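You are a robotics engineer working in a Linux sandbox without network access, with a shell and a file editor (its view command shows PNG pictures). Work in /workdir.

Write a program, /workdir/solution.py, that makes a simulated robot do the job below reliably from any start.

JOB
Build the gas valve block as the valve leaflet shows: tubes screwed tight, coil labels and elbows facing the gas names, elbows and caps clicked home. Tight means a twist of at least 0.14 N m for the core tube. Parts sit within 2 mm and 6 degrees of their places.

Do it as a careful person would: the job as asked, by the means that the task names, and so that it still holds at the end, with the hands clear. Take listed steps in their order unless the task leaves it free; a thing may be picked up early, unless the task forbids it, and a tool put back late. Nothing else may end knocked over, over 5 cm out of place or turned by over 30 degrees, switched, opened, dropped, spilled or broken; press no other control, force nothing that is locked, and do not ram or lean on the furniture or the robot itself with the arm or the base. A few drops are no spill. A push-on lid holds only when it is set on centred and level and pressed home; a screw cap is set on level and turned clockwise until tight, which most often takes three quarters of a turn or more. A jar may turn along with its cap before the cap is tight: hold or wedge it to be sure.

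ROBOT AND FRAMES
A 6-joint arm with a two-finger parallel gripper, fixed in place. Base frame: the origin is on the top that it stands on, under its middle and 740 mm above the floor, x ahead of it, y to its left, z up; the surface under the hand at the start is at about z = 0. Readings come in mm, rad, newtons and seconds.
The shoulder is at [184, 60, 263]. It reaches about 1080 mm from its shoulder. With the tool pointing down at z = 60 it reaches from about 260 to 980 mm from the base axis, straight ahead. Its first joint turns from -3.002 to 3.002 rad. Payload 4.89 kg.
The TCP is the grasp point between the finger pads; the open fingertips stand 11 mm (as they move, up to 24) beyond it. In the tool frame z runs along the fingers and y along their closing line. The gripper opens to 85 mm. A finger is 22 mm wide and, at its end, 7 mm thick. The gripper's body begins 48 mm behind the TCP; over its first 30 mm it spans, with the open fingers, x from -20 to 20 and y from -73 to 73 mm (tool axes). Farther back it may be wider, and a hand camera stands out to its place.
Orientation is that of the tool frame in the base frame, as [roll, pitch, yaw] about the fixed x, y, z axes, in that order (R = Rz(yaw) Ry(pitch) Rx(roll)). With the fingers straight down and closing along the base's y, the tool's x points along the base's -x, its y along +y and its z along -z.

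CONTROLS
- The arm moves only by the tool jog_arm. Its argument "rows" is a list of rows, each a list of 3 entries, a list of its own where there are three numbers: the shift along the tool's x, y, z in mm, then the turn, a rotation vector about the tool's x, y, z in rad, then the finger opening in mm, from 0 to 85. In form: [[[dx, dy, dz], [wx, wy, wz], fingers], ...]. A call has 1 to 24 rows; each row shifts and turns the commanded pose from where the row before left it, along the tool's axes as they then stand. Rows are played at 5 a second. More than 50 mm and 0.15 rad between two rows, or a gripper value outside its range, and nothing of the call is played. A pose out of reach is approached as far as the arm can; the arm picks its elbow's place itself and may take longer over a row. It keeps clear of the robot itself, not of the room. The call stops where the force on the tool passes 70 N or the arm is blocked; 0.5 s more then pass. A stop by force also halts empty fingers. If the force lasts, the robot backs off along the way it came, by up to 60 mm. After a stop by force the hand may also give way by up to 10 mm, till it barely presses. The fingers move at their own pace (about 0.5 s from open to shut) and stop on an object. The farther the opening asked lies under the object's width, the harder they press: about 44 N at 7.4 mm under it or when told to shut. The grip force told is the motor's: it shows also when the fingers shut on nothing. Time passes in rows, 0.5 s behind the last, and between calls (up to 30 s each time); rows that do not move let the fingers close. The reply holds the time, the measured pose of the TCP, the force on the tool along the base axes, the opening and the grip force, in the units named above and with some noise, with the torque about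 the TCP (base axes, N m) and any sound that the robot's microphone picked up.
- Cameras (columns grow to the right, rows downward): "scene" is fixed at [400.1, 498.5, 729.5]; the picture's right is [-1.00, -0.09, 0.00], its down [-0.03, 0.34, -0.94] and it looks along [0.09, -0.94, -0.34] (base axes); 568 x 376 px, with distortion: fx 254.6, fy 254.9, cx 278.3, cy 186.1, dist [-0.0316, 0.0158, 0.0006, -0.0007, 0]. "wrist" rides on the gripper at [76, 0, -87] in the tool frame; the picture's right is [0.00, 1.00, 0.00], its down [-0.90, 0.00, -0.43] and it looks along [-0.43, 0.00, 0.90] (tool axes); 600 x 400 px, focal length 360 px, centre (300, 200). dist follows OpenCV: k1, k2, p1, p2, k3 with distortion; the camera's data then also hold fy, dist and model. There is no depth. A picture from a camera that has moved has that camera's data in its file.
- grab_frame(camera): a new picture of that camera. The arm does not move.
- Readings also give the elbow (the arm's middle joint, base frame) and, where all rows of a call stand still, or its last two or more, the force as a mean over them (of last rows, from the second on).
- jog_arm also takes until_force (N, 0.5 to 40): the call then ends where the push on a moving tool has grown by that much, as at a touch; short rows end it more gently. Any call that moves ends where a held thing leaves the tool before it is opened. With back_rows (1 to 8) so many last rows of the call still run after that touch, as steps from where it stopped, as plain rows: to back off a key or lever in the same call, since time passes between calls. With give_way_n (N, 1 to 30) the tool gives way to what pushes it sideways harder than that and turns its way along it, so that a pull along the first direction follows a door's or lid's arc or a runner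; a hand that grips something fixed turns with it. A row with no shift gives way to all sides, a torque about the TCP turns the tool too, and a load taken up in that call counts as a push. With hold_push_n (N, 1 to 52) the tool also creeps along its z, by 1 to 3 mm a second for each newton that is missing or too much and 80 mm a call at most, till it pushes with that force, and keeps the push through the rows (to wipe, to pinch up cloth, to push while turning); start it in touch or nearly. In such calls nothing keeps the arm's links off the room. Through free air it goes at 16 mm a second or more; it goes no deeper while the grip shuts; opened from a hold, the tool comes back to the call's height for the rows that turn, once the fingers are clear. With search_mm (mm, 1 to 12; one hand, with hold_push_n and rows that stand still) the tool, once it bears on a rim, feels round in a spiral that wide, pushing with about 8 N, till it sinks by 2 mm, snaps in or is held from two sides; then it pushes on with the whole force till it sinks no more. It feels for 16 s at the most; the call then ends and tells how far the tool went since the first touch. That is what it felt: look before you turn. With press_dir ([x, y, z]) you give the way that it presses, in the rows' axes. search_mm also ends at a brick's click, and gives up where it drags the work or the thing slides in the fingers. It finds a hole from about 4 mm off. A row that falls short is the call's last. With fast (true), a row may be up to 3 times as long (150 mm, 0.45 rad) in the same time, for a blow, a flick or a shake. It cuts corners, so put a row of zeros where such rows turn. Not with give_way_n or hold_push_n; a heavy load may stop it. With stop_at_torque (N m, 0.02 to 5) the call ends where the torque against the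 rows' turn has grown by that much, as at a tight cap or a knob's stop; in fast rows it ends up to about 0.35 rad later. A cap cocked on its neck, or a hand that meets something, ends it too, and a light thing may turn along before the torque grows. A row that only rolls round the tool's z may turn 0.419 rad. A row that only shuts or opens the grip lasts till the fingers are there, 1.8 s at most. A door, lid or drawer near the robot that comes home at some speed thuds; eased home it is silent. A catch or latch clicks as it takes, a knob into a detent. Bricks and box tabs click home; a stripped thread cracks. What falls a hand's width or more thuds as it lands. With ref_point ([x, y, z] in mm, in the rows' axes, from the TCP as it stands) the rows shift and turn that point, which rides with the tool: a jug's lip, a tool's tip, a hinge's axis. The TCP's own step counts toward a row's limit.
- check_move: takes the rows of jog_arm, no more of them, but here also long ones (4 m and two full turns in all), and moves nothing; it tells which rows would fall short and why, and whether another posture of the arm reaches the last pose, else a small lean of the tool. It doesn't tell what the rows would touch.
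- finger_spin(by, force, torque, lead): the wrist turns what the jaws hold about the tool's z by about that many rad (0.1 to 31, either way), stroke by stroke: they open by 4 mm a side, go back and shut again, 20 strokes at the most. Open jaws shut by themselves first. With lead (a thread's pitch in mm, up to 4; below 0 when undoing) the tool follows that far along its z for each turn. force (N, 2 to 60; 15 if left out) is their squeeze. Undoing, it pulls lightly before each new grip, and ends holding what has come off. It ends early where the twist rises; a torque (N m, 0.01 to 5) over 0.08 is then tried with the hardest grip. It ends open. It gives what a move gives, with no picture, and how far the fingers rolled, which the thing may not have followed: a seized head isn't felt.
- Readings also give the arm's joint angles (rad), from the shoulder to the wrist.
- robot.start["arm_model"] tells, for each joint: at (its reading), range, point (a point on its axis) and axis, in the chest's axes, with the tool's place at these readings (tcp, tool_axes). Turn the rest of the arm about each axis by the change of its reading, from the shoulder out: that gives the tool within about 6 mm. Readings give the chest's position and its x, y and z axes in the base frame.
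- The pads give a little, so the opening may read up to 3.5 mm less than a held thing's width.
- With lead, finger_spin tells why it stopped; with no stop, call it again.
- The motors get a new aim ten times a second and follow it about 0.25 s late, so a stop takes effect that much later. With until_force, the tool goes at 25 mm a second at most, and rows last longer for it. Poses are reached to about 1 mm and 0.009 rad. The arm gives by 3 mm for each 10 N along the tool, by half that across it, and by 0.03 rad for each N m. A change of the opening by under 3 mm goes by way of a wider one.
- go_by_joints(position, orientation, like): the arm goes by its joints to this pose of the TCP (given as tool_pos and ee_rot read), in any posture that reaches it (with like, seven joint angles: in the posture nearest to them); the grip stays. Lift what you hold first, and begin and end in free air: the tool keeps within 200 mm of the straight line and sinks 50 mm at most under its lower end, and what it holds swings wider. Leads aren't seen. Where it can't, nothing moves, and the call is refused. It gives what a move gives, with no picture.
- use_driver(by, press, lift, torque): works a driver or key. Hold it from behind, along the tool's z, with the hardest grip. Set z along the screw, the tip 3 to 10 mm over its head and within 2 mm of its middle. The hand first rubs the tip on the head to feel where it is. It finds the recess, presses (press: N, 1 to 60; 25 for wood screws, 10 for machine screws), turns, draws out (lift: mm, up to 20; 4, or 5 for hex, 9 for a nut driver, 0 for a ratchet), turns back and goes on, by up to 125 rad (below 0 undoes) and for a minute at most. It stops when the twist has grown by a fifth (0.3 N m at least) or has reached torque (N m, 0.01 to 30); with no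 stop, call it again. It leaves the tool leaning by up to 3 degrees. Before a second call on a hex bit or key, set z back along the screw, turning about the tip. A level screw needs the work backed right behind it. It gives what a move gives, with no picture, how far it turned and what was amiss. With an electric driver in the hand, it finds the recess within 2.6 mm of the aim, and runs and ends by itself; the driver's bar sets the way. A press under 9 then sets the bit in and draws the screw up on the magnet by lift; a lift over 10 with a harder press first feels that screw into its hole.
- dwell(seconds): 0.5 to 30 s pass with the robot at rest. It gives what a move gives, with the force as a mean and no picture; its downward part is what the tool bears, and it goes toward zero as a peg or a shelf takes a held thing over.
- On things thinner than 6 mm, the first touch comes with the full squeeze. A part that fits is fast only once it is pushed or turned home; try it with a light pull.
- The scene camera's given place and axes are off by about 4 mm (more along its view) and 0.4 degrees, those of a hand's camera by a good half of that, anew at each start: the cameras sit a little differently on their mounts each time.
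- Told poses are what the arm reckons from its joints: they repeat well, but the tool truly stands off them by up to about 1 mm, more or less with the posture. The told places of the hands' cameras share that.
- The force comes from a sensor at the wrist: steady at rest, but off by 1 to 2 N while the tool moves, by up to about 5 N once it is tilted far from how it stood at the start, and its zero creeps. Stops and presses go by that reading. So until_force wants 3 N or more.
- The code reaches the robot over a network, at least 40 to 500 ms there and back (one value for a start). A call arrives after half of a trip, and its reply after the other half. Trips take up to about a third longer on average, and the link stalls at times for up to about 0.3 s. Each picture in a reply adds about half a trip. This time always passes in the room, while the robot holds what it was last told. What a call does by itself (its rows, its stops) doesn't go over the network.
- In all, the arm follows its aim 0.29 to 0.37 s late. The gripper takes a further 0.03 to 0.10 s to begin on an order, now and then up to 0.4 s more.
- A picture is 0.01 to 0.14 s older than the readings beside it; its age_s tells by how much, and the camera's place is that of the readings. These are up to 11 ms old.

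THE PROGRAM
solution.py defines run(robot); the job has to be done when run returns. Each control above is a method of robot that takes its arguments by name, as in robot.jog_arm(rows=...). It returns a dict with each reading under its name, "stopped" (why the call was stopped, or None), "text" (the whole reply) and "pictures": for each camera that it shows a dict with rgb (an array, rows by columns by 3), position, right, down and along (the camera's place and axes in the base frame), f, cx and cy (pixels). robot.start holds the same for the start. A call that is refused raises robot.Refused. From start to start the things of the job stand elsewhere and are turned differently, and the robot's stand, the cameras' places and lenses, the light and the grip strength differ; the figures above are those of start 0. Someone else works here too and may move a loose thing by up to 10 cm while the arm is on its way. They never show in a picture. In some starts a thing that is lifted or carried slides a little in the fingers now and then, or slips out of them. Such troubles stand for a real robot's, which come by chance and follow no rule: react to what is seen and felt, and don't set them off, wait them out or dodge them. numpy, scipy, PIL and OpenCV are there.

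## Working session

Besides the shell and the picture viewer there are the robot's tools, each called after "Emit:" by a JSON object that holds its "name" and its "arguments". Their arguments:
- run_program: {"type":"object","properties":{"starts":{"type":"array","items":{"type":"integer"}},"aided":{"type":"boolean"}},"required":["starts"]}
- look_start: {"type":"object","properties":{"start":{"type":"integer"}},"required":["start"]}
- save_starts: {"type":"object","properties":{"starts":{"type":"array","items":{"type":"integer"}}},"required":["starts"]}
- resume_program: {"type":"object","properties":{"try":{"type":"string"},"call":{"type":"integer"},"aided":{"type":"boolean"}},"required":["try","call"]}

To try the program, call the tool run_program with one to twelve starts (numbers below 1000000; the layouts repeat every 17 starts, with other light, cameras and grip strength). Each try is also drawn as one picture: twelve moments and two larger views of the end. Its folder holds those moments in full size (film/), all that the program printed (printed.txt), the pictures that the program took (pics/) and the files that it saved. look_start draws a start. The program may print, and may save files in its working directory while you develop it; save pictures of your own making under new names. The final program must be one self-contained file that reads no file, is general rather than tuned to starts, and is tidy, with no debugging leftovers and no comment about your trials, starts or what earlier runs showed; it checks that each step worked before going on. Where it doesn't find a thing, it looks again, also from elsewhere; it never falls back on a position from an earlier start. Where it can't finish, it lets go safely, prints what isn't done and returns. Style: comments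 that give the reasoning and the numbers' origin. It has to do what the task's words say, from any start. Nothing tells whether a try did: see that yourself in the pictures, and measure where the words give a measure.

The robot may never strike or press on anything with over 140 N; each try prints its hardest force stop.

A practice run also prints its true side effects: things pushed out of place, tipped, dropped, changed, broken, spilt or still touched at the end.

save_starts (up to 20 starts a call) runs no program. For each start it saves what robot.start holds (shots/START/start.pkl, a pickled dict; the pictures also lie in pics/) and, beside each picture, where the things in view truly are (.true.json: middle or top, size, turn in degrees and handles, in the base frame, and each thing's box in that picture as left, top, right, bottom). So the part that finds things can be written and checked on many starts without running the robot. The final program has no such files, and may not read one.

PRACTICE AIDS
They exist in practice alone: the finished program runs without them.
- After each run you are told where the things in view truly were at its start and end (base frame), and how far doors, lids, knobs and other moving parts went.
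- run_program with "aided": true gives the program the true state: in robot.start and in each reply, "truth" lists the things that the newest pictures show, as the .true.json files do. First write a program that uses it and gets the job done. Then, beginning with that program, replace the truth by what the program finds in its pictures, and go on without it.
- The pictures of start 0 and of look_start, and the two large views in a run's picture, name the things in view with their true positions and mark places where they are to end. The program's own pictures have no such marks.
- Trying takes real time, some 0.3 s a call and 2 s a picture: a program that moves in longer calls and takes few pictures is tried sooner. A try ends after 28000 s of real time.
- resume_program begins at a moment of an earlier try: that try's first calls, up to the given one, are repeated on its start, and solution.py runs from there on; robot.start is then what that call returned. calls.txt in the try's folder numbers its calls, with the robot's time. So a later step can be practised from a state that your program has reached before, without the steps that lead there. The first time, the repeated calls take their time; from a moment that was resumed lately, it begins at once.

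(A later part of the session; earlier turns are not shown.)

```bash
cd /workdir; wc -l src/*; cat src/s1_geom* src/s2_shapes* src/s3_things*
```

```text
   145 src/s1_geom.py
   182 src/s2_shapes.py
    87 src/s3_things.py
   355 src/s4_vision.py
   269 src/s5_world.py
   454 src/s6_plan.py
   112 src/s7_arm.py
   465 src/s8_job.py
  2069 total
import itertools
from collections import namedtuple
from contextlib import suppress
from copy import copy
from functools import lru_cache

import cv2
import numpy as np
from scipy import ndimage
from scipy.spatial.transform import Rotation

# ---------------------------------------------------------------------------------------------
# Poses (4 x 4 matrices, mm) and the arm's kinematics
# ---------------------------------------------------------------------------------------------

UP = np.array([0., 0., 1.])


def pose(turn=np.eye(3), at=(0, 0, 0)):
    T = np.eye(4)
    T[:3, :3], T[:3, 3] = turn, at
    return T


def shift(x=0., y=0., z=0.):
    return pose(at=(x, y, z))


def spin(axis, degrees):
    """A turn about the x (0), y (1) or z (2) axis."""
    T = np.eye(4)
    i, j = (axis + 1) % 3, (axis + 2) % 3
    T[i, i] = T[j, j] = np.cos(np.radians(degrees))
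    T[j, i] = np.sin(np.radians(degrees))
    T[i, j] = -T[j, i]
    return T


def inverse(T):
    return pose(T[:3, :3].T, -T[:3, :3].T @ T[:3, 3])


def apply(T, points):
    return np.asarray(points, float) @ T[:3, :3].T + T[:3, 3]


def unit(v):
    return v / (np.linalg.norm(v, axis=-1, keepdims=True) + 1e-12)


def cross(a, b):
    """For single vectors, where numpy's own is slow."""
    return np.array([a[1] * b[2] - a[2] * b[1], a[2] * b[0] - a[0] * b[2], a[0] * b[1] - a[1] * b[0]])


def turn_between(A, B):
    """The rotation vector that takes pose A's axes to pose B's, in A's axes."""
    return Rotation.from_matrix(A[:3, :3].T @ B[:3, :3]).as_rotvec()


def nudged(T, step):
    """T shifted by step[:3] and turned by step[3:], both in its own axes."""
    return T @ pose(Rotation.from_rotvec(step[3:]).as_matrix(), step[:3])


def pointed(T, axis):
    """T turned about its origin, by as little as will do, to have its z along a unit vector."""
    normal = cross(T[:3, 2], axis)
    angle = np.arctan2(np.linalg.norm(normal), T[:3, 2] @ axis)
    return pose(Rotation.from_rotvec(angle * unit(normal)).as_matrix() @ T[:3, :3], T[:3, 3])


def apart(A, B):
    return np.linalg.norm(A[:3, 3] - B[:3, 3])


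def tilt(axis):
    """The angle in degrees between a unit vector and the vertical."""
    return np.degrees(np.arccos(np.clip(axis[2], -1, 1)))


# Link lengths and joint ranges as robot.start["arm_model"] gives them. Plans stay 0.1 rad inside the
# ranges, and more at the elbow, since a stretched arm follows a straight line badly.
SHOULDER = np.array([60., 0., 263.])
UPPER_ARM, FOREARM, SIDEWAYS, WRIST, HAND = 425., 392., 134., 100., 242.
JOINT_RANGES = np.array([[-2.97, -1.66, 0., -1.15, 0.2, -3.05], [2.97, 1.95, 2.86, 4.76, 2.94, 3.05]])
PLAN_RANGES = JOINT_RANGES + [[.1, .1, .25, .1, .15, .1], [-.1, -.1, -.1, -.1, -.15, -.1]]


def within(q, ranges):
    return ((q >= ranges[0]) & (q <= ranges[1])).all()


def arm_axes(q1):
    """The level directions along and across the arm's plane."""
    return np.array([np.cos(q1), np.sin(q1), 0.]), np.array([-np.sin(q1), np.cos(q1), 0.])


def joints_for(tool):
    """The six joint angles for a tool pose, elbow up as at the start; None if out of reach."""
    ahead = tool[:3, 2]
    wrist = tool[:3, 3] - HAND * ahead - SHOULDER
    radius = np.hypot(wrist[0], wrist[1])
    if radius < SIDEWAYS + 25:
        return None
    q1 = np.arctan2(wrist[1], wrist[0]) - np.arcsin(SIDEWAYS / radius)
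    along, across = arm_axes(q1)
    link = unit(cross(ahead, across))
    x, z = (wrist - WRIST * link) @ along, wrist[2] - WRIST * link[2]
    bend = (x * x + z * z - UPPER_ARM ** 2 - FOREARM ** 2) / (2 * UPPER_ARM * FOREARM)
    if abs(bend) > 1.02:
        return None
    q3 = np.arccos(np.clip(bend, -1, 1))
    q2 = np.arctan2(x, z) - np.arctan2(FOREARM * np.sin(q3), UPPER_ARM + FOREARM * bend)
    q4 = q2 + q3 + np.arctan2(link[2], link @ along)
    q5 = np.arccos(np.clip(ahead @ across, -1, 1))
    q = np.array([q1, q2, q3, q4, q5, np.arctan2(tool[:3, 1] @ link, -tool[:3, 0] @ link)])
    return q if within(q, JOINT_RANGES) else None


def arm_at(q):
    """The tool pose for joint angles q, and the links as (one end, other end, radius)."""
    along, across = arm_axes(q[0])
    elbow = SHOULDER + UPPER_ARM * (np.sin(q[1]) * along + np.cos(q[1]) * UP)
    knuckle = elbow + FOREARM * (np.sin(q[1] + q[2]) * along + np.cos(q[1] + q[2]) * UP)
    link = np.cos(q[3] - q[1] - q[2]) * along + np.sin(q[3] - q[1] - q[2]) * UP
    ahead = np.cos(q[4]) * across + np.sin(q[4]) * cross(across, link)
    wrist = knuckle + SIDEWAYS * across + WRIST * link
    x = -link * np.cos(q[5]) - cross(ahead, link) * np.sin(q[5])
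    tool = pose(np.c_[x, cross(ahead, x), ahead], wrist + HAND * ahead)
    links = [(SHOULDER + 138 * across, elbow + 138 * across, 72), (elbow + 138 * across, elbow, 72),
             (elbow, knuckle, 55), (knuckle - 20 * across, knuckle + SIDEWAYS * across, 56),
             (wrist - 130 * link, wrist, 56), (wrist - 30 * ahead, wrist + 90 * ahead, 52),
             (knuckle - 35 * across, knuckle + 35 * across, 72)]
    return tool, links


# The hand camera's pose on the tool, from the robot's description (x right, y down, z ahead).
CAMERA = pose(np.array([[0, 1, 0], [-.9026, 0, -.4305], [-.4305, 0, .9026]]).T, (76, 0, -87))


def view_pose(target, distance, azimuth, slant, roll=0):
    """The tool pose that has the camera look at target from an azimuth, slant degrees off the vertical."""
    camera = pose(at=target) @ spin(2, azimuth - 90) @ spin(0, -slant) @ shift(z=distance) @ spin(0, 180)
    return camera @ spin(2, roll) @ inverse(CAMERA)
# ---------------------------------------------------------------------------------------------
# Solids. A shape is a tuple of them; it serves both to find a thing in pictures and to keep clear of it.
# ---------------------------------------------------------------------------------------------

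class Box:
    WAYS = np.repeat(np.eye(3), 4, 0)
    CORNERS = np.array([np.roll([0., a, b], k) for k in range(3) for a in (-1, 1) for b in (-1, 1)])

    def __init__(self, low, high, colour='', bevel=0.):
        self.low, self.high = np.array(low, float), np.array(high, float)
        self.middle, self.half = (self.low + self.high) / 2, (self.high - self.low) / 2
        self.colour, self.bevel = colour, bevel

    def distance(self, points):
        out = np.abs(points - self.middle) - (self.half - self.bevel)
        return np.linalg.norm(np.maximum(out, 0), axis=-1) + np.minimum(out.max(-1), 0) - self.bevel

    def surface(self, step):
        grid = np.stack(np.meshgrid(*[np.linspace(-1, 1, 2 + int(2 * h / step)) for h in self.half]), -1)
        grid = grid.reshape(-1, 3)
        return self.middle + self.half * grid[np.abs(grid).max(1) == 1]

    def edges(self, eye, step):
        """Points on the edges and the edges' directions."""
        cores = self.middle + self.CORNERS * (self.half - self.bevel)
        # A rounded edge shows its outline where one face is seen, and its crest where both are.
        out = unit(np.cross(self.WAYS, eye - cores))
        out *= np.sign((out * self.CORNERS).sum(1, keepdims=True))
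        out = np.where((out * self.CORNERS).min(1, keepdims=True) < 0, unit(self.CORNERS), out)
        halves = self.WAYS @ self.half - 1.5 * self.bevel
        counts = (2 * halves / step + .3).astype(int)
        edge = np.repeat(np.arange(12), counts)
        along = ((np.arange(len(edge)) - (np.cumsum(counts) - counts)[edge] + .5) / counts[edge] * 2 - 1) * halves[edge]
        return (cores + self.bevel * out)[edge] + along[:, None] * self.WAYS[edge], self.WAYS[edge]


class Round:
    """A cylinder along the x (0), y (1) or z (2) axis, with chamfered ends."""

    def __init__(self, radius, start, end, colour='', chamfers=(0, 0), at=(0, 0, 0), axis=2):
        self.radius, self.start, self.end, self.colour, self.chamfers = radius, start, end, colour, chamfers
        self.at = np.array(at, float)
        self.a, self.u, self.v = np.roll(np.eye(3), -axis, 0)
        self.low = self.at + start * self.a - radius * (self.u + self.v)
        self.high = self.at + end * self.a + radius * (self.u + self.v)
        self.rings = {(radius, start + chamfers[0]), (radius, end - chamfers[1]),
                      (radius - chamfers[0], start), (radius - chamfers[1], end)}

    def distance(self, points):
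        local = points - self.at
        z, out = local @ self.a, np.hypot(local @ self.u, local @ self.v) - self.radius
        beyond = np.maximum(self.start - z, z - self.end)
        plain = np.hypot(np.maximum(out, 0), np.maximum(beyond, 0)) + np.minimum(np.maximum(out, beyond), 0)
        slope = out + np.maximum(self.start + self.chamfers[0] - z, z - self.end + self.chamfers[1])
        return np.maximum(plain, slope * np.sqrt(.5))

    def ring(self, radius, z, step):
        angles = np.linspace(0, 2 * np.pi, max(8, int(2 * np.pi * radius / step)), endpoint=False)[:, None]
        cos, sin = np.cos(angles), np.sin(angles)
        return self.at + z * self.a + radius * (cos * self.u + sin * self.v), cos * self.v - sin * self.u

    def surface(self, step):
        heights = np.linspace(self.start, self.end, 2 + int((self.end - self.start) / step))
        rings = [(self.radius, z) for z in heights]
        rings += itertools.product(np.arange(self.radius - step, 0, -step), (self.start, self.end))
        return np.vstack([self.ring(radius, z, step)[0] for radius, z in rings])

    def edges(self, eye, step):
        """Points on the rims and on the outline as seen from eye, and the edges' directions."""
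        points, ways = map(list, zip(*[self.ring(radius, z, step) for radius, z in sorted(self.rings)]))
        x, y = (eye - self.at) @ self.u, (eye - self.at) @ self.v
        start, length = self.start + self.chamfers[0], self.end - self.start - sum(self.chamfers)
        if np.hypot(x, y) > self.radius and length > 1:
            count = max(1, int(length / step))
            line = self.at + np.outer(start + length * (np.arange(count) + .5) / count, self.a)
            for angle in np.arctan2(y, x) + np.array([-1, 1]) * np.arccos(self.radius / np.hypot(x, y)):
                points.append(line + self.radius * (np.cos(angle) * self.u + np.sin(angle) * self.v))
                ways.append(np.tile(self.a, (count, 1)))
        return np.vstack(points), np.vstack(ways)


class Tent:
    """A leaflet card that leans back from its foot at y = 0; all behind its face counts as solid."""
    LEAN = 27.

    def __init__(self, left, right):
        self.low, self.high = np.array([left, 0., 0.]), np.array([right, 200., 267.])
        self.box = Box(self.low, self.high)

    def distance(self, points):
        return np.maximum(self.box.distance(points), points @ -spin(0, -self.LEAN)[:3, 1])


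class Ground:
    """A grid over the bench in the block's frame. Its covered cells make a solid: unknown things that
    count as 90 mm tall, and as tall as the leaflet along the back of the bench."""
    CELL = 2.
    X, Y = np.meshgrid(np.arange(-700, 760, CELL), np.arange(-420, 400, CELL))
    low, high = np.array([-700., -420., 0.]), np.array([760., 400., 270.])

    def __init__(self, covered):
        self.maps = [(self.CELL * (ndimage.distance_transform_edt(~cells) - 1), height)
                     for cells, height in ((covered, 90), (covered & (self.Y > 150), 270)) if cells.any()]

    @classmethod
    def points(cls, frame, height=0.):
        return apply(frame, np.dstack([cls.X, cls.Y, np.full(cls.X.shape, height)]))

    def distance(self, points):
        cells = np.rint((points[..., :2] - self.low[:2]) / self.CELL).astype(int)
        i, j = cells[..., 1].clip(0, self.X.shape[0] - 1), cells[..., 0].clip(0, self.X.shape[1] - 1)
        return np.min([np.maximum(flat[i, j], points[..., 2] - height) for flat, height in self.maps]
                      + [np.full(i.shape, 999.)], 0)


def distance_to(shape, points):
    return np.min([solid.distance(points) for solid in shape], 0)


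@lru_cache(None)
def surface_of(shape, step=4.):
    points = np.vstack([solid.surface(step) for solid in shape])
    return points[distance_to(shape, points) > -.5]


def fingertip(opening):
    """How far the fingertips stand beyond the TCP: they swing on 57.5 mm links, from 11 mm when open."""
    return np.sqrt(57.5 ** 2 - (opening / 2 - 5.7) ** 2) - 33


PAD_HALF = 11.  # half a finger's width
HAND_BODY = (Box((-20, -45, -105), (20, 45, -48)), Round(40, -150, -78), Box((-56, -20, -128), (-30, 20, -88)),
             Box((54, -22, -112), (98, 22, -65)), Box((30, -10, -135), (80, 10, -95)))


@lru_cache(None)
def finger_shape(opening):
    """Pads, finger backs and links, as measured in pictures of the gripper; the pads come first."""
    y, tip = opening / 2, fingertip(opening)
    # Half the width, how far out, and from where to where along the tool.
    boxes = ((PAD_HALF, y + 7.5, tip - 38, tip), (9, y + 15, tip - 40, tip - 10), (9, y + 21, tip - 45, tip - 24),
             (9, y + 27, tip - 50, tip - 35), (20, y + 15, -50, tip - 37), (14.5, y + 32, -50, tip - 44),
             (14.5, 44 + .7 * y, -50, tip - 53), (14.5, 56 + .4 * y, -105, -48))
    return tuple(Box((-half, min(side * y, side * out), back), (half, max(side * y, side * out), front))
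                 for half, out, back, front in boxes for side in (-1, 1))


@lru_cache(None)
def hand_balls(opening):
    """The hand's surface as points, each with a margin that grows with the doubt about that part's size."""
    fingers = finger_shape(opening)
    groups = [(surface_of(fingers[:4], 4.), 0.), (surface_of(fingers[4:], 8.), .5), (surface_of(HAND_BODY, 10.), 4.)]
    return np.vstack([p for p, _ in groups]), np.concatenate([np.full(len(p), margin) for p, margin in groups])


class Body:
    """A shape at a pose."""

    def __init__(self, shape, at):
        self.shape, self.pose = shape, at
        low, high = np.min([s.low for s in shape], 0), np.max([s.high for s in shape], 0)
        self.hull = Box(low, high)

    def local(self, points):
        return (points - self.pose[:3, 3]) @ self.pose[:3, :3]

    def distance(self, points):
        return distance_to(self.shape, self.local(points))

    def holds(self, points):
        """Which of the points lie inside."""
        local = self.local(points)
        inside = (np.abs(local - self.hull.middle) < self.hull.half).all(-1)
        if inside.any():
            inside[inside] = distance_to(self.shape, local[inside]) < -.12
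        return inside

    def gap(self, points, radii, enough):
        """The least distance to balls of these radii, or enough if it is more."""
        local = self.local(points)
        near = (np.abs(local - self.hull.middle) - self.hull.half).max(1) - radii < enough
        return min(enough, (distance_to(self.shape, local[near]) - radii[near]).min()) if near.any() else enough
# ---------------------------------------------------------------------------------------------
# The things of the job. Sizes are those of the parts, measured in hand-camera pictures.
# The block's frame: origin on the bench under the middle of its top, x from the green to the blue
# station, y away from the gas names. Each part's frame stands as it does when it is fitted.
# ---------------------------------------------------------------------------------------------

STATIONS = {'green': -66., 'red': 0., 'blue': 66.}
BLOCK_TOP, PORT_Y, BORE_Y = 43., -22., 20.
BLOCK = (Box((-102, -42, 0), (102, 42, BLOCK_TOP)), Box((-120, -56, 0), (120, 60, 8)),
         *(Round(5.5, 8, 13, at=(x, y, 0)) for x in (-111, 111) for y in (-26, 30)))
BLOCK_MARKS = (Box((-102, -42, BLOCK_TOP - .01), (102, 42, BLOCK_TOP)),
               *(Round(radius, BLOCK_TOP, BLOCK_TOP, at=(x, y, 0))
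                 for x in STATIONS.values() for radius, y in ((12.9, PORT_Y), (10.15, BORE_Y))))
PLUNGER_RACK = (Box((-80, -90, 0), (80, 90, 19)),)
RACK_HOLES = tuple(Round(radius, 19, 19, at=(x, y, 0)) for x in (-54, 0, 54) for radius, y in ((6.5, -60), (10, 0), (4.5, 60)))
COIL_RACK = (Box((-90, -75, 0), (90, 75, 5)),
             *(Round(radius, 5, top, at=(x, -44, 0)) for x in (-62, 0, 62) for radius, top in ((8, 11.5), (3.7, 16))))
LEAFLET = (Tent(-211, 211),)
LEAFLET_FACE = (Box((-210, 0, 0), (210, .1, 297)),)


class Kind:
    """A sort of part: its shape, the colour that gives it away, the ways it can lie on a level top, and
    the turns after which it looks much the same."""

    def __init__(self, name, shape, colour, rests, twins, is_round=False):
        self.name, self.shape, self.colour, self.twins, self.is_round = name, shape, colour, twins, is_round
        self.skin = surface_of(shape, 1.2)
        self.colours = np.array([solid.colour for solid in shape])[
            np.argmin([solid.distance(self.skin) - .001 * k for k, solid in enumerate(shape)], 0)]
        self.middle = self.skin[self.colours == colour].mean(0)
        self.rests = [self.laid(turn) for turn in rests]
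        self.overturned = shift(z=shape[0].high[2]) @ spin(1, 180)

    def laid(self, turn):
        """The pose with these axes that stands on z = 0 with its middle over the origin."""
        x, y, _ = turn[:3, :3] @ self.middle
        return pose(turn[:3, :3], (-x, -y, -(self.skin @ turn[2, :3]).min()))


def elbow_kind(colour):
    """The origin is where the hose's axis (along -y) meets the stem's (along -z)."""
    shape = (Round(3.9, -23, -9, 'steel'), Round(7, -22, -7, colour, axis=1), Round(7.5, -24.5, -22, 'dark', axis=1),
             Box((-8, -8, -10), (8, 8, 8), colour, 1.5))
    rests = [spin(1, 90), spin(1, -90), spin(0, 37), spin(0, -90), spin(0, 90), spin(0, 180)]
    return Kind(colour + ' elbow', shape, colour, rests, [spin(1, angle) for angle in (90, 180, 270)])


PLUNGER = Kind('plunger', (Round(5.95, 1.7, 40, 'steel', (0, 1.3)), Round(5.7, 0, 1.7, 'dark')), 'steel',
               [pose(), spin(0, 90), spin(0, 180)], [shift(z=40) @ spin(0, 180)], True)
TUBE = Kind('core tube', (Round(9.3, 0, 6.8, 'yellow'), Round(14.05, 6.8, 18.6, 'yellow'),
                          Round(8.5, 18.6, 51.7, 'steel', (0, 1.3)), Round(4.5, 51.7, 60, 'steel', (0, 1)),
                          Round(6.3, 0, 0, 'hole')), 'yellow', [pose(), spin(0, 99.5)], [], True)
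CAP = Kind('cap', (Round(11.1, 0, 12.5, 'yellow', (0, 1.3)), Round(5, 0, 0, 'hole')), 'yellow',
           [pose(), spin(0, 90), spin(0, 180)], [shift(z=12.5) @ spin(0, 180)], True)
COIL = Kind('coil', (Box((-16, -18, 0), (16, 18, 34), 'dark', 1.5), Box((-10.5, 17, 5), (10.5, 21, 29), 'dark'),
                     *(Box((x - .6, 21, 14.5), (x + .6, 29, 20.5), 'yellow') for x in (-6.9, 0, 6.9)),
                     Box((-12, -18.05, 8.5), (12, -18, 25.5), 'light'), Round(9.5, 0, 0, 'hole'), Round(9.5, 34, 34, 'hole')),
            'dark', [pose(), spin(1, 180), spin(1, 90), spin(1, -90), spin(0, 90), spin(0, -53), spin(0, -127)],
            [shift(z=17) @ pose(turn) @ shift(z=-17) for turn in Rotation.create_group('O').as_matrix()])
ELBOWS = {colour: elbow_kind(colour) for colour in STATIONS}
STOCK = {COIL: 3, **{kind: 1 for kind in ELBOWS.values()}, TUBE: 3, CAP: 3, PLUNGER: 3}


class Part(Body):
    """A part at a pose, with the score and the shares of its edges and colour that the pictures bore out."""

    def __init__(self, kind, at, score=0., edges=0., colour=0.):
        super().__init__(kind.shape, at)
        self.kind, self.score, self.edges, self.colour = kind, score, edges, colour
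        self.clicked, self.misses = False, 0

    def borne_out(self, edges=.52):
        """Whether this share of its edges shows, and its colour; but steel may just mirror what is around it."""
        return self.edges > edges and self.colour > .1 or self.kind is PLUNGER and self.edges > .75

    @property
    def middle(self):
        return apply(self.pose, self.hull.middle)

    def overlaps(self, other):
        return other.distance(apply(self.pose, np.vstack([surface_of(self.shape), self.kind.middle]))).min() < -2.5


# The robot's own foot in the base frame: a raised plate, the camera mast and the first joint's housing.
STAND = Body((Box((-120, -215, 65), (152, 130, 97)), Round(36, 0, 1200, at=(-82, -166, 0)),
              Round(80, 0, 330, at=(60, 0, 0))), pose())
```

```bash
cd /workdir; cat src/s4_vision*
```

```text
# ---------------------------------------------------------------------------------------------
# Pictures, and fitting shapes to them
# ---------------------------------------------------------------------------------------------

def ramp(x, low, high):
    return np.clip((x - low) / (high - low), 0, 1)


def blur(image, sigma):
    return cv2.GaussianBlur(image, (0, 0), sigma)


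def sample(image, pixels):
    """The image's values at an array of pixels (two leading axes); zero outside."""
    if not pixels.size:
        return np.zeros(pixels.shape[:2] + image.shape[2:])
    return cv2.remap(image, pixels.astype(np.float32), None, cv2.INTER_LINEAR)


FULL = 127


def packed(image):
    """Values from -1 to 1 as bytes, for a search keeps dozens of pictures."""
    return np.rint(image * FULL).astype(np.int8)


class Picture:
    def __init__(self, frame):
        self.told = self.pose = pose(np.c_[frame['right'], frame['down'], frame['along']], frame['position'])
        self.focal = np.array([frame['f'], frame.get('fy', frame['f'])])
        self.centre = np.array([frame['cx'], frame['cy']]) - .5
        self.distortion = frame.get('dist')
        # Brightness, red over green and blue over green, as logarithms: shadows change only the first.
        logs = np.log(blur(frame['rgb'].astype(np.float32), .7) + 10)
        self.tones = np.dstack([logs.mean(2), logs[..., 0] - logs[..., 1], logs[..., 2] - logs[..., 1]])
        self.size = np.array(logs.shape[1::-1])

    @property
    def eye(self):
        return self.pose[:3, 3]

    def project(self, points):
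        local = (points - self.eye) @ self.pose[:3, :3]
        flat = local[..., :2] / np.maximum(local[..., 2:], 1e-2)
        if self.distortion is not None:
            r2 = np.minimum((flat * flat).sum(-1, keepdims=True), 4)
            flat = flat * (1 + self.distortion[0] * r2 + self.distortion[1] * r2 * r2)
        return np.clip(flat * self.focal + self.centre, -9e3, 9e3)

    def silhouette(self, solids, at, grow):
        """A mask of where these solids show, grown by some mm."""
        mask = np.zeros(self.size[::-1], np.uint8)
        for solid in solids:
            points = surface_of((solid,), 20.)
            points = apply(at, points + grow * np.sign(points - points.mean(0)))
            points = points[(points - self.eye) @ self.pose[:3, 2] > 8]
            if len(points) > 2:
                cv2.fillConvexPoly(mask, cv2.convexHull(np.rint(self.project(points)).astype(np.int32)), 1)
        return mask > 0

    def woody(self):
        """Pixels in the range of colours that the bench has under any of the lights."""
        return (abs(self.tones[..., 1] - .2) < .16) & (abs(self.tones[..., 2] + .36) < .17)


class Look(Picture):
    """A hand-camera picture with its colour and edge maps. Colours are taken relative to the bench's wood."""

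    def __init__(self, frame, tool, opening, wood=None, correction=np.zeros(6)):
        super().__init__(frame)
        self.tool, self.pose = tool, nudged(self.told, correction)
        self.clear = ~self.silhouette(finger_shape(round(opening)), tool, 0.) & ~self.silhouette(STAND.shape, pose(), 2.)
        self.clear[[0, -1]] = self.clear[:, [0, -1]] = False
        woody = self.woody() & self.clear
        own = np.median(self.tones[woody if woody.mean() > .03 else self.clear], 0)
        self.wood = own if wood is None else np.r_[own[0], wood[1:]]
        level, a, b = np.moveaxis(self.tones - self.wood.astype(np.float32), 2, 0)
        # Relative to wood, (a, b) is about (-.16, .27) for anything grey, (0, -.6) for the caps, (0, -.35) for
        # brass, and (.6, .15), (-.8, -.2), (-.5, .75) for the red, green and blue elbows.
        red, green, blue = ramp(a - .3 * np.abs(b), .12, .3), ramp(np.minimum(-a - .6 * b, -a), .15, .4), ramp(b, .38, .55)
        plain = (1 - red) * (1 - green) * (1 - blue)
        grey = ramp(b, .06, .18) * plain
        dark = ramp(-level, .25, .55) * ramp(b, -.05, .1) * plain
        maps = {'red': red, 'green': green, 'blue': blue, 'yellow': ramp(-b, .08, .25) * plain, 'dark': dark,
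                'steel': grey * ramp(level, -.9, -.5), 'light': ramp(level, -.8, -.4) * plain,
                'hole': ramp(-level, .2, .7), 'wood': 1 - ramp(np.hypot(a, b), .09, .17)}
        self.maps = {colour: packed(shown * self.clear) for colour, shown in maps.items()}
        # Edges as doubled angles, so that the channels add up whatever their sign.
        channels = self.tones * np.float32([1, 2, 1.2])
        dx, dy = (cv2.Sobel(channels, cv2.CV_32F, i, 1 - i, scale=1 / 8) for i in (1, 0))
        self.edges = np.dstack([(dx * dx - dy * dy).sum(2), 2 * (dx * dy).sum(2)])
        sharp = self.edges * (self.clear / ((dx * dx + dy * dy).sum(2) + np.float32(FAINT_EDGE ** 2)))[..., None]
        # A coarse search steps by 2 mm, so it gets the edges' directions blurred by half of that.
        soft = blur(sharp, self.focal[0] / max(self.eye[2], 100))
        self.directions = [packed(edges).reshape(-1, 2) for edges in (sharp, soft * self.clear[..., None])]
        self.counted, self.tones = self.clear.copy(), self.tones.astype(np.float16)

    def shown(self, colour):
        return self.maps[colour] / np.float32(FULL)

    def blank(self, furniture, parts):
        """Makes these parts and the furniture's edges count for nothing, so that only what is new stands out."""
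        known = np.zeros(self.clear.shape, np.uint8)
        for body in furniture:
            known.ravel()[self.index(self.project(apply(body.pose, outline(body.shape, body.pose, self)[0])))] = 1
        self.counted &= cv2.dilate(known, np.ones((7, 7), np.uint8)) == 0
        for part in parts:
            self.counted &= ~self.silhouette(part.shape, part.pose, 1.5)
        for image in self.maps.values():
            image *= self.counted
        for edges in self.directions:
            edges *= self.counted.reshape(-1, 1)

    def normals(self, points, ways):
        """The pixels of points on edges, and the edges' normals there."""
        pixels = self.project(points)
        along = unit(self.project(points + .1 * ways) - pixels)
        return pixels, along[:, ::-1] * [-1, 1]

    def index(self, pixels):
        pixels = np.clip(np.rint(pixels), 0, self.size - 1).astype(int)
        return pixels[..., 1] * self.size[0] + pixels[..., 0]

    def match(self, points, ways, reach):
        """For points on edges: how far (px) the picture's edge lies across each, with what weight, and
        how that distance changes as the point moves."""
        pixels, normals = self.normals(points, ways)
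        steps = np.linspace(-2.5, 2.5, 21) * reach
        edges = sample(self.edges, pixels[:, None] + normals[:, None] * steps[:, None])
        strength = np.maximum((edges * doubled(normals)[:, None]).sum(2), 0)
        peak = strength.max(1) + 1e-12
        votes = (strength / peak[:, None]) ** 1.5 * np.exp(-.5 * (steps / reach) ** 2)
        offsets = votes @ steps / (votes.sum(1) + 1e-9)
        weights = peak / (peak + FAINT_EDGE ** 2) * self.clear.ravel()[self.index(pixels)] / (1 + (offsets / reach) ** 2)
        local = (points - self.eye) @ self.pose[:3, :3]
        slopes = np.c_[normals, -(normals * local[:, :2]).sum(1) / local[:, 2]] * self.focal[0] / local[:, 2:]
        return offsets, weights, slopes @ self.pose[:3, :3].T


FAINT_EDGE = .015  # change of the logarithms per pixel; grain and wood figure stay under a third of it
EDGE_STEP, PATCH = 1.5, 2.5  # mm between a model's edge points and between its colour points


def doubled(normals):
    x, y = normals.T
    return np.float32([x * x - y * y, 2 * x * y]).T


def unhidden(bodies, points, eye):
    """Which points are seen from eye past these bodies."""
    depths = np.array([.6, 1.2, 2.2, 3.5, 5, 7, 10, 13, 17, 21, 26, 32, 39, 47, 56, 66, 78])
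    rays = points[:, None] + unit(eye - points)[:, None] * depths[:, None]
    return ~np.any([body.holds(rays).any(1) for body in bodies] + [np.zeros(len(points), bool)], 0)


@lru_cache(4096)
def edges_from(shape, eye):
    """The edge points of a shape that are seen from eye, about evenly spaced in the picture, and their
    directions; all in the shape's frame."""
    points, ways = map(np.vstack, zip(*[solid.edges(np.array(eye), EDGE_STEP) for solid in shape]))
    lengths = np.linalg.norm(np.cross(ways, unit(eye - points)), axis=1)
    kept = np.diff(np.floor(np.cumsum(lengths)), prepend=0) > 0
    points, ways = points[kept], ways[kept]
    seen = unhidden([Body(shape, pose())], points, eye)
    return points[seen], ways[seen]


@lru_cache(4096)
def patches_from(kind, eye):
    """Evenly spread points of a part's skin as seen from eye, in its own frame, and their colours."""
    ray = unit(np.array(eye) - kind.middle)
    side = unit(cross(ray, np.eye(3)[np.argmin(np.abs(ray))]))
    flat = kind.skin @ np.c_[side, cross(ray, side)] / PATCH
    cells = np.rint(flat)
    near = np.nonzero(np.linalg.norm(flat - cells, axis=1) < .38)[0]
    near = near[np.argsort(-kind.skin[near] @ ray)]
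    front = near[np.unique(cells[near] @ [1, 999], return_index=True)[1]]
    return kind.skin[front], kind.colours[front]


def eye_of(at, look, coarse):
    """The camera's place in a thing's frame, rounded so that the views of it can be used again."""
    eye = apply(inverse(at), look.eye)
    return tuple(unit(np.rint(unit(eye - [0, 0, 15]) * 5)) * 260 + [0, 0, 15] if coarse else np.rint(eye / 4) * 4)


def outline(shape, at, look, others=(), coarse=False):
    """The edge points of a shape that a look shows past the other bodies, and their directions."""
    points, ways = edges_from(shape, eye_of(at, look, coarse))
    seen = unhidden(others, apply(at, points), look.eye) if others else slice(None)
    return points[seen], ways[seen]


# How much of its colour a point must show to speak for the part, and what the point then counts. Steel
# mirrors the wood, so little is asked of it; holes may show anything that lies behind them.
COLOUR_RULES = {'steel': (.25, .5), 'hole': (.4, .7), 'light': (.5, 1.)}


def rate(kind, at, looks, others=(), shifts=np.zeros((1, 3)), coarse=False):
    """How well a part at this pose, moved by each shift, explains the looks.

    Returns the scores (matched edge and colour points less unmatched ones, per look), and the shares
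    of matched edges and of the part's telling colour."""
    sums = np.zeros((5, len(shifts)))
    middle = apply(at, kind.middle)
    for look in looks:
        moves = np.rint(look.project(middle + shifts) - look.project(middle)).astype(int) @ [[1], [look.size[0]]]
        points, ways = outline(kind.shape, at, look, others, coarse)
        pixels, normals = look.normals(apply(at, points), ways @ at[:3, :3].T)
        index = look.index(pixels) + moves
        directions = look.directions[coarse].take(index, 0, mode='clip').reshape(len(shifts), -1)
        agree = directions @ doubled(normals).ravel() / FULL
        count = look.counted.take(index, mode='clip').sum(1)
        sums[:3] += agree - .25 * count, agree, count
        patches, colours = patches_from(kind, eye_of(at, look, coarse))
        patches = apply(at, patches)
        seen = unhidden(others, patches, look.eye) if others else True
        index = look.index(look.project(patches))
        for colour in {solid.colour for solid in kind.shape}:
            own = index[(colours == colour) & seen] + moves
            shown, count = look.maps[colour].take(own, mode='clip').sum(1) / FULL, look.counted.take(own, mode='clip').sum(1)
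            least, worth = COLOUR_RULES.get(colour, (.5, 1.))
            sums[0] += worth * (shown - least * count)
            if colour == kind.colour:
                sums[3:] += shown, count
    return sums[0] / len(looks), sums[1] / (sums[2] + 1), sums[3] / (sums[4] + 1)


LEVEL = np.eye(6)[[0, 1, 5]]  # the motions of a thing that lies on a level top: x, y and yaw
FREE = np.eye(6)


def fit(shape, at, looks, motions=LEVEL, others=(), reaches=(3, 2, 2, 1.4, 1.4, 1, 1, 1), coarse=False):
    """Moves a shape by the given motions (rows of shift and turn, base axes) till its edges lie on the looks'."""
    for k, reach in enumerate(reaches):
        if k % 4 == 0:
            outlines = [outline(shape, at, look, others, coarse) for look in looks]
        pivot = apply(at, (shape[0].low + shape[0].high) / 2)
        # The damping stands for a doubt of 1 mm and 0.1 rad per step against about a pixel per point.
        normal, push = motions @ np.diag([1, 1, 1, 100, 100, 100.]) @ motions.T, np.zeros(len(motions))
        for look, (points, ways) in zip(looks, outlines):
            points = apply(at, points)
            offsets, weights, slopes = look.match(points, ways @ at[:3, :3].T, reach)
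            rows = np.c_[slopes, np.cross(points - pivot, slopes)] @ motions.T
            normal += rows.T @ (rows * weights[:, None])
            push += rows.T @ (weights * offsets)
        step = 1.3 * np.linalg.solve(normal, push) @ motions
        at = pose(Rotation.from_rotvec(step[3:]).as_matrix(), pivot + step[:3]) @ shift(*-pivot) @ at
    return at


def matched(shape, at, look, others=()):
    """The share of a shape's edges in view that lie on edges of the look."""
    points, ways = outline(shape, at, look, others)
    points = apply(at, points)
    weights = look.match(points, ways @ at[:3, :3].T, 1.5)[1]
    return weights.sum() / (look.clear.ravel()[look.index(look.project(points))].sum() + 1)


def label_reading(at, looks):
    """Above zero if the coil's "24 V" reads upright, below if upside down, zero if no look shows it.

    The space before the V lies 2.5 mm right of the label's middle, and the 4 as far to the left."""
    x, z = np.meshgrid(np.linspace(1.6, 3.4, 4), np.linspace(14, 20, 7))
    reading = 0.
    for look in looks:
        ray = apply(inverse(at), look.eye) - (0, -18, 17)
        space, four, blank = (look.project(apply(at, np.dstack([side * x, 0 * x - 18, height])))
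                              for side, height in ((1, z), (-1, z), (2, 0 * z + 11)))
        if -ray[1] > .3 * np.linalg.norm(ray) and sample(look.shown('light'), blank).mean() > .7:
            level = np.float32(look.tones[..., 0])
            reading += (sample(level, space) - sample(level, four)).mean()
    return reading


def hole_reading(at, looks):
    """Above zero if the cap's hole is in its underside, below if in its top, zero if no look shows either.

    The hole is darker than the face around it by 0.6 or more (as a logarithm), a plain middle not at all."""
    angles = np.radians(np.arange(0, 360, 30))
    circle, reading = np.c_[np.cos(angles), np.sin(angles), 0 * angles], 0.
    for look, (side, z) in itertools.product(looks, ((-1, 0), (1, CAP.shape[0].end))):
        middle, face = (look.project(apply(at, radius * circle + z * UP))[None] for radius in (2, 8))
        if side * unit(apply(inverse(at), look.eye) - z * UP)[2] > .3 and sample(look.shown('yellow'), face).mean() > .7:
            level = np.float32(look.tones[..., 0])
            reading -= side * np.clip((sample(level, face) - sample(level, middle)).mean() - .3, -.3, .3)
    return reading


def upright_or_not(kind, at, looks):
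    """The pose, turned over if the looks show a coil's label or a cap's hole the wrong way up."""
    reading = {COIL: label_reading, CAP: hole_reading}.get(kind)
    return at @ kind.overturned if reading and reading(at, looks) < -.1 else at


def rated(kind, at, looks, others=()):
    return Part(kind, at, *np.ravel(rate(kind, at, looks, others)))


def clearly_best(parts):
    """The first of these fits, unless one of the freer ones after it explains the looks clearly better."""
    best = max(parts, key=lambda part: part.score)
    return best if best.score > parts[0].score + .1 * abs(parts[0].score) + 2 else parts[0]


def spot_block(pictures, cell=4.):
    """How clearly a green, a red and a blue disc show in a row at the block's height, and its rough pose by them."""
    x, y = np.meshgrid(np.arange(-700, 1100, cell), np.arange(-1000, 1000, cell))
    plan = 0
    for picture in pictures:
        logs = picture.tones * np.float32([0, 1, 1])
        purity = np.dstack([logs[..., k] - np.delete(logs, k, 2).max(2) for k in range(3)])
        plan += blur(sample(purity, picture.project(np.dstack([x, y, np.full(x.shape, BLOCK_TOP)]))), 4 / cell)

    def seen(k, at, dx, dy):
        move = -apply(at, (dx, dy, 0)) / cell
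        return cv2.warpAffine(plan[..., k], np.float32([[1, 0, move[0]], [0, 1, move[1]]]), x.shape[::-1])

    best = (-np.inf, None)
    for yaw in range(0, 360, 4):
        turn = spin(2, yaw)
        score = np.min([seen(k, turn, along, 0) - np.max([seen(k, turn, along + dx, dy).clip(0) for dx, dy in
                                                          ((33, 0), (-33, 0), (0, 30))], 0)
                        for k, along in enumerate(STATIONS.values())], 0)
        i = np.unravel_index(score.argmax(), score.shape)
        if score[i] > best[0]:
            best = (score[i], shift(x[i], y[i]) @ turn @ shift(y=-PORT_Y))
    return best


def calibrate(block, looks, correction):
    """Fits the block's top and the camera's true seat on the hand to looks from several sides and heights.

    Returns the block's pose, the correction to the camera's told pose, and the share of matched edges."""
    for reach in (4, 4, 3, 3, 2, 2, 1.5, 1.5) + (1,) * 10:
        # The block stands at z = 0 within half a millimetre; the camera's told seat is good to a few
        # millimetres and 0.004 rad. The weights allow for errors that all points share.
        prior = np.r_[0, 0, 300, 0, [.5] * 3, [3e5] * 3]
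        normal, push = np.diag(prior + 1), -prior * np.r_[block[:3, 3], 0, correction]
        for look in looks:
            points, ways = outline(BLOCK_MARKS, block, look)
            points = apply(block, points)
            offsets, weights, slopes = look.match(points, ways @ block[:3, :3].T, reach)
            axes = look.pose[:3, :3]
            rows = np.c_[slopes, np.cross(points - block[:3, 3], slopes)[:, 2],
                         -slopes @ axes, -np.cross(points - look.eye, slopes) @ axes]
            normal += rows.T @ (rows * weights[:, None])
            push += rows.T @ (weights * offsets)
        step = 1.2 * np.linalg.solve(normal, push)
        block = shift(*step[:3]) @ block @ spin(2, np.degrees(step[3]))
        correction = correction + step[4:]
        for look in looks:
            look.pose = nudged(look.told, correction)
    return block, correction, np.mean([matched(BLOCK_MARKS, block, look) for look in looks])
```

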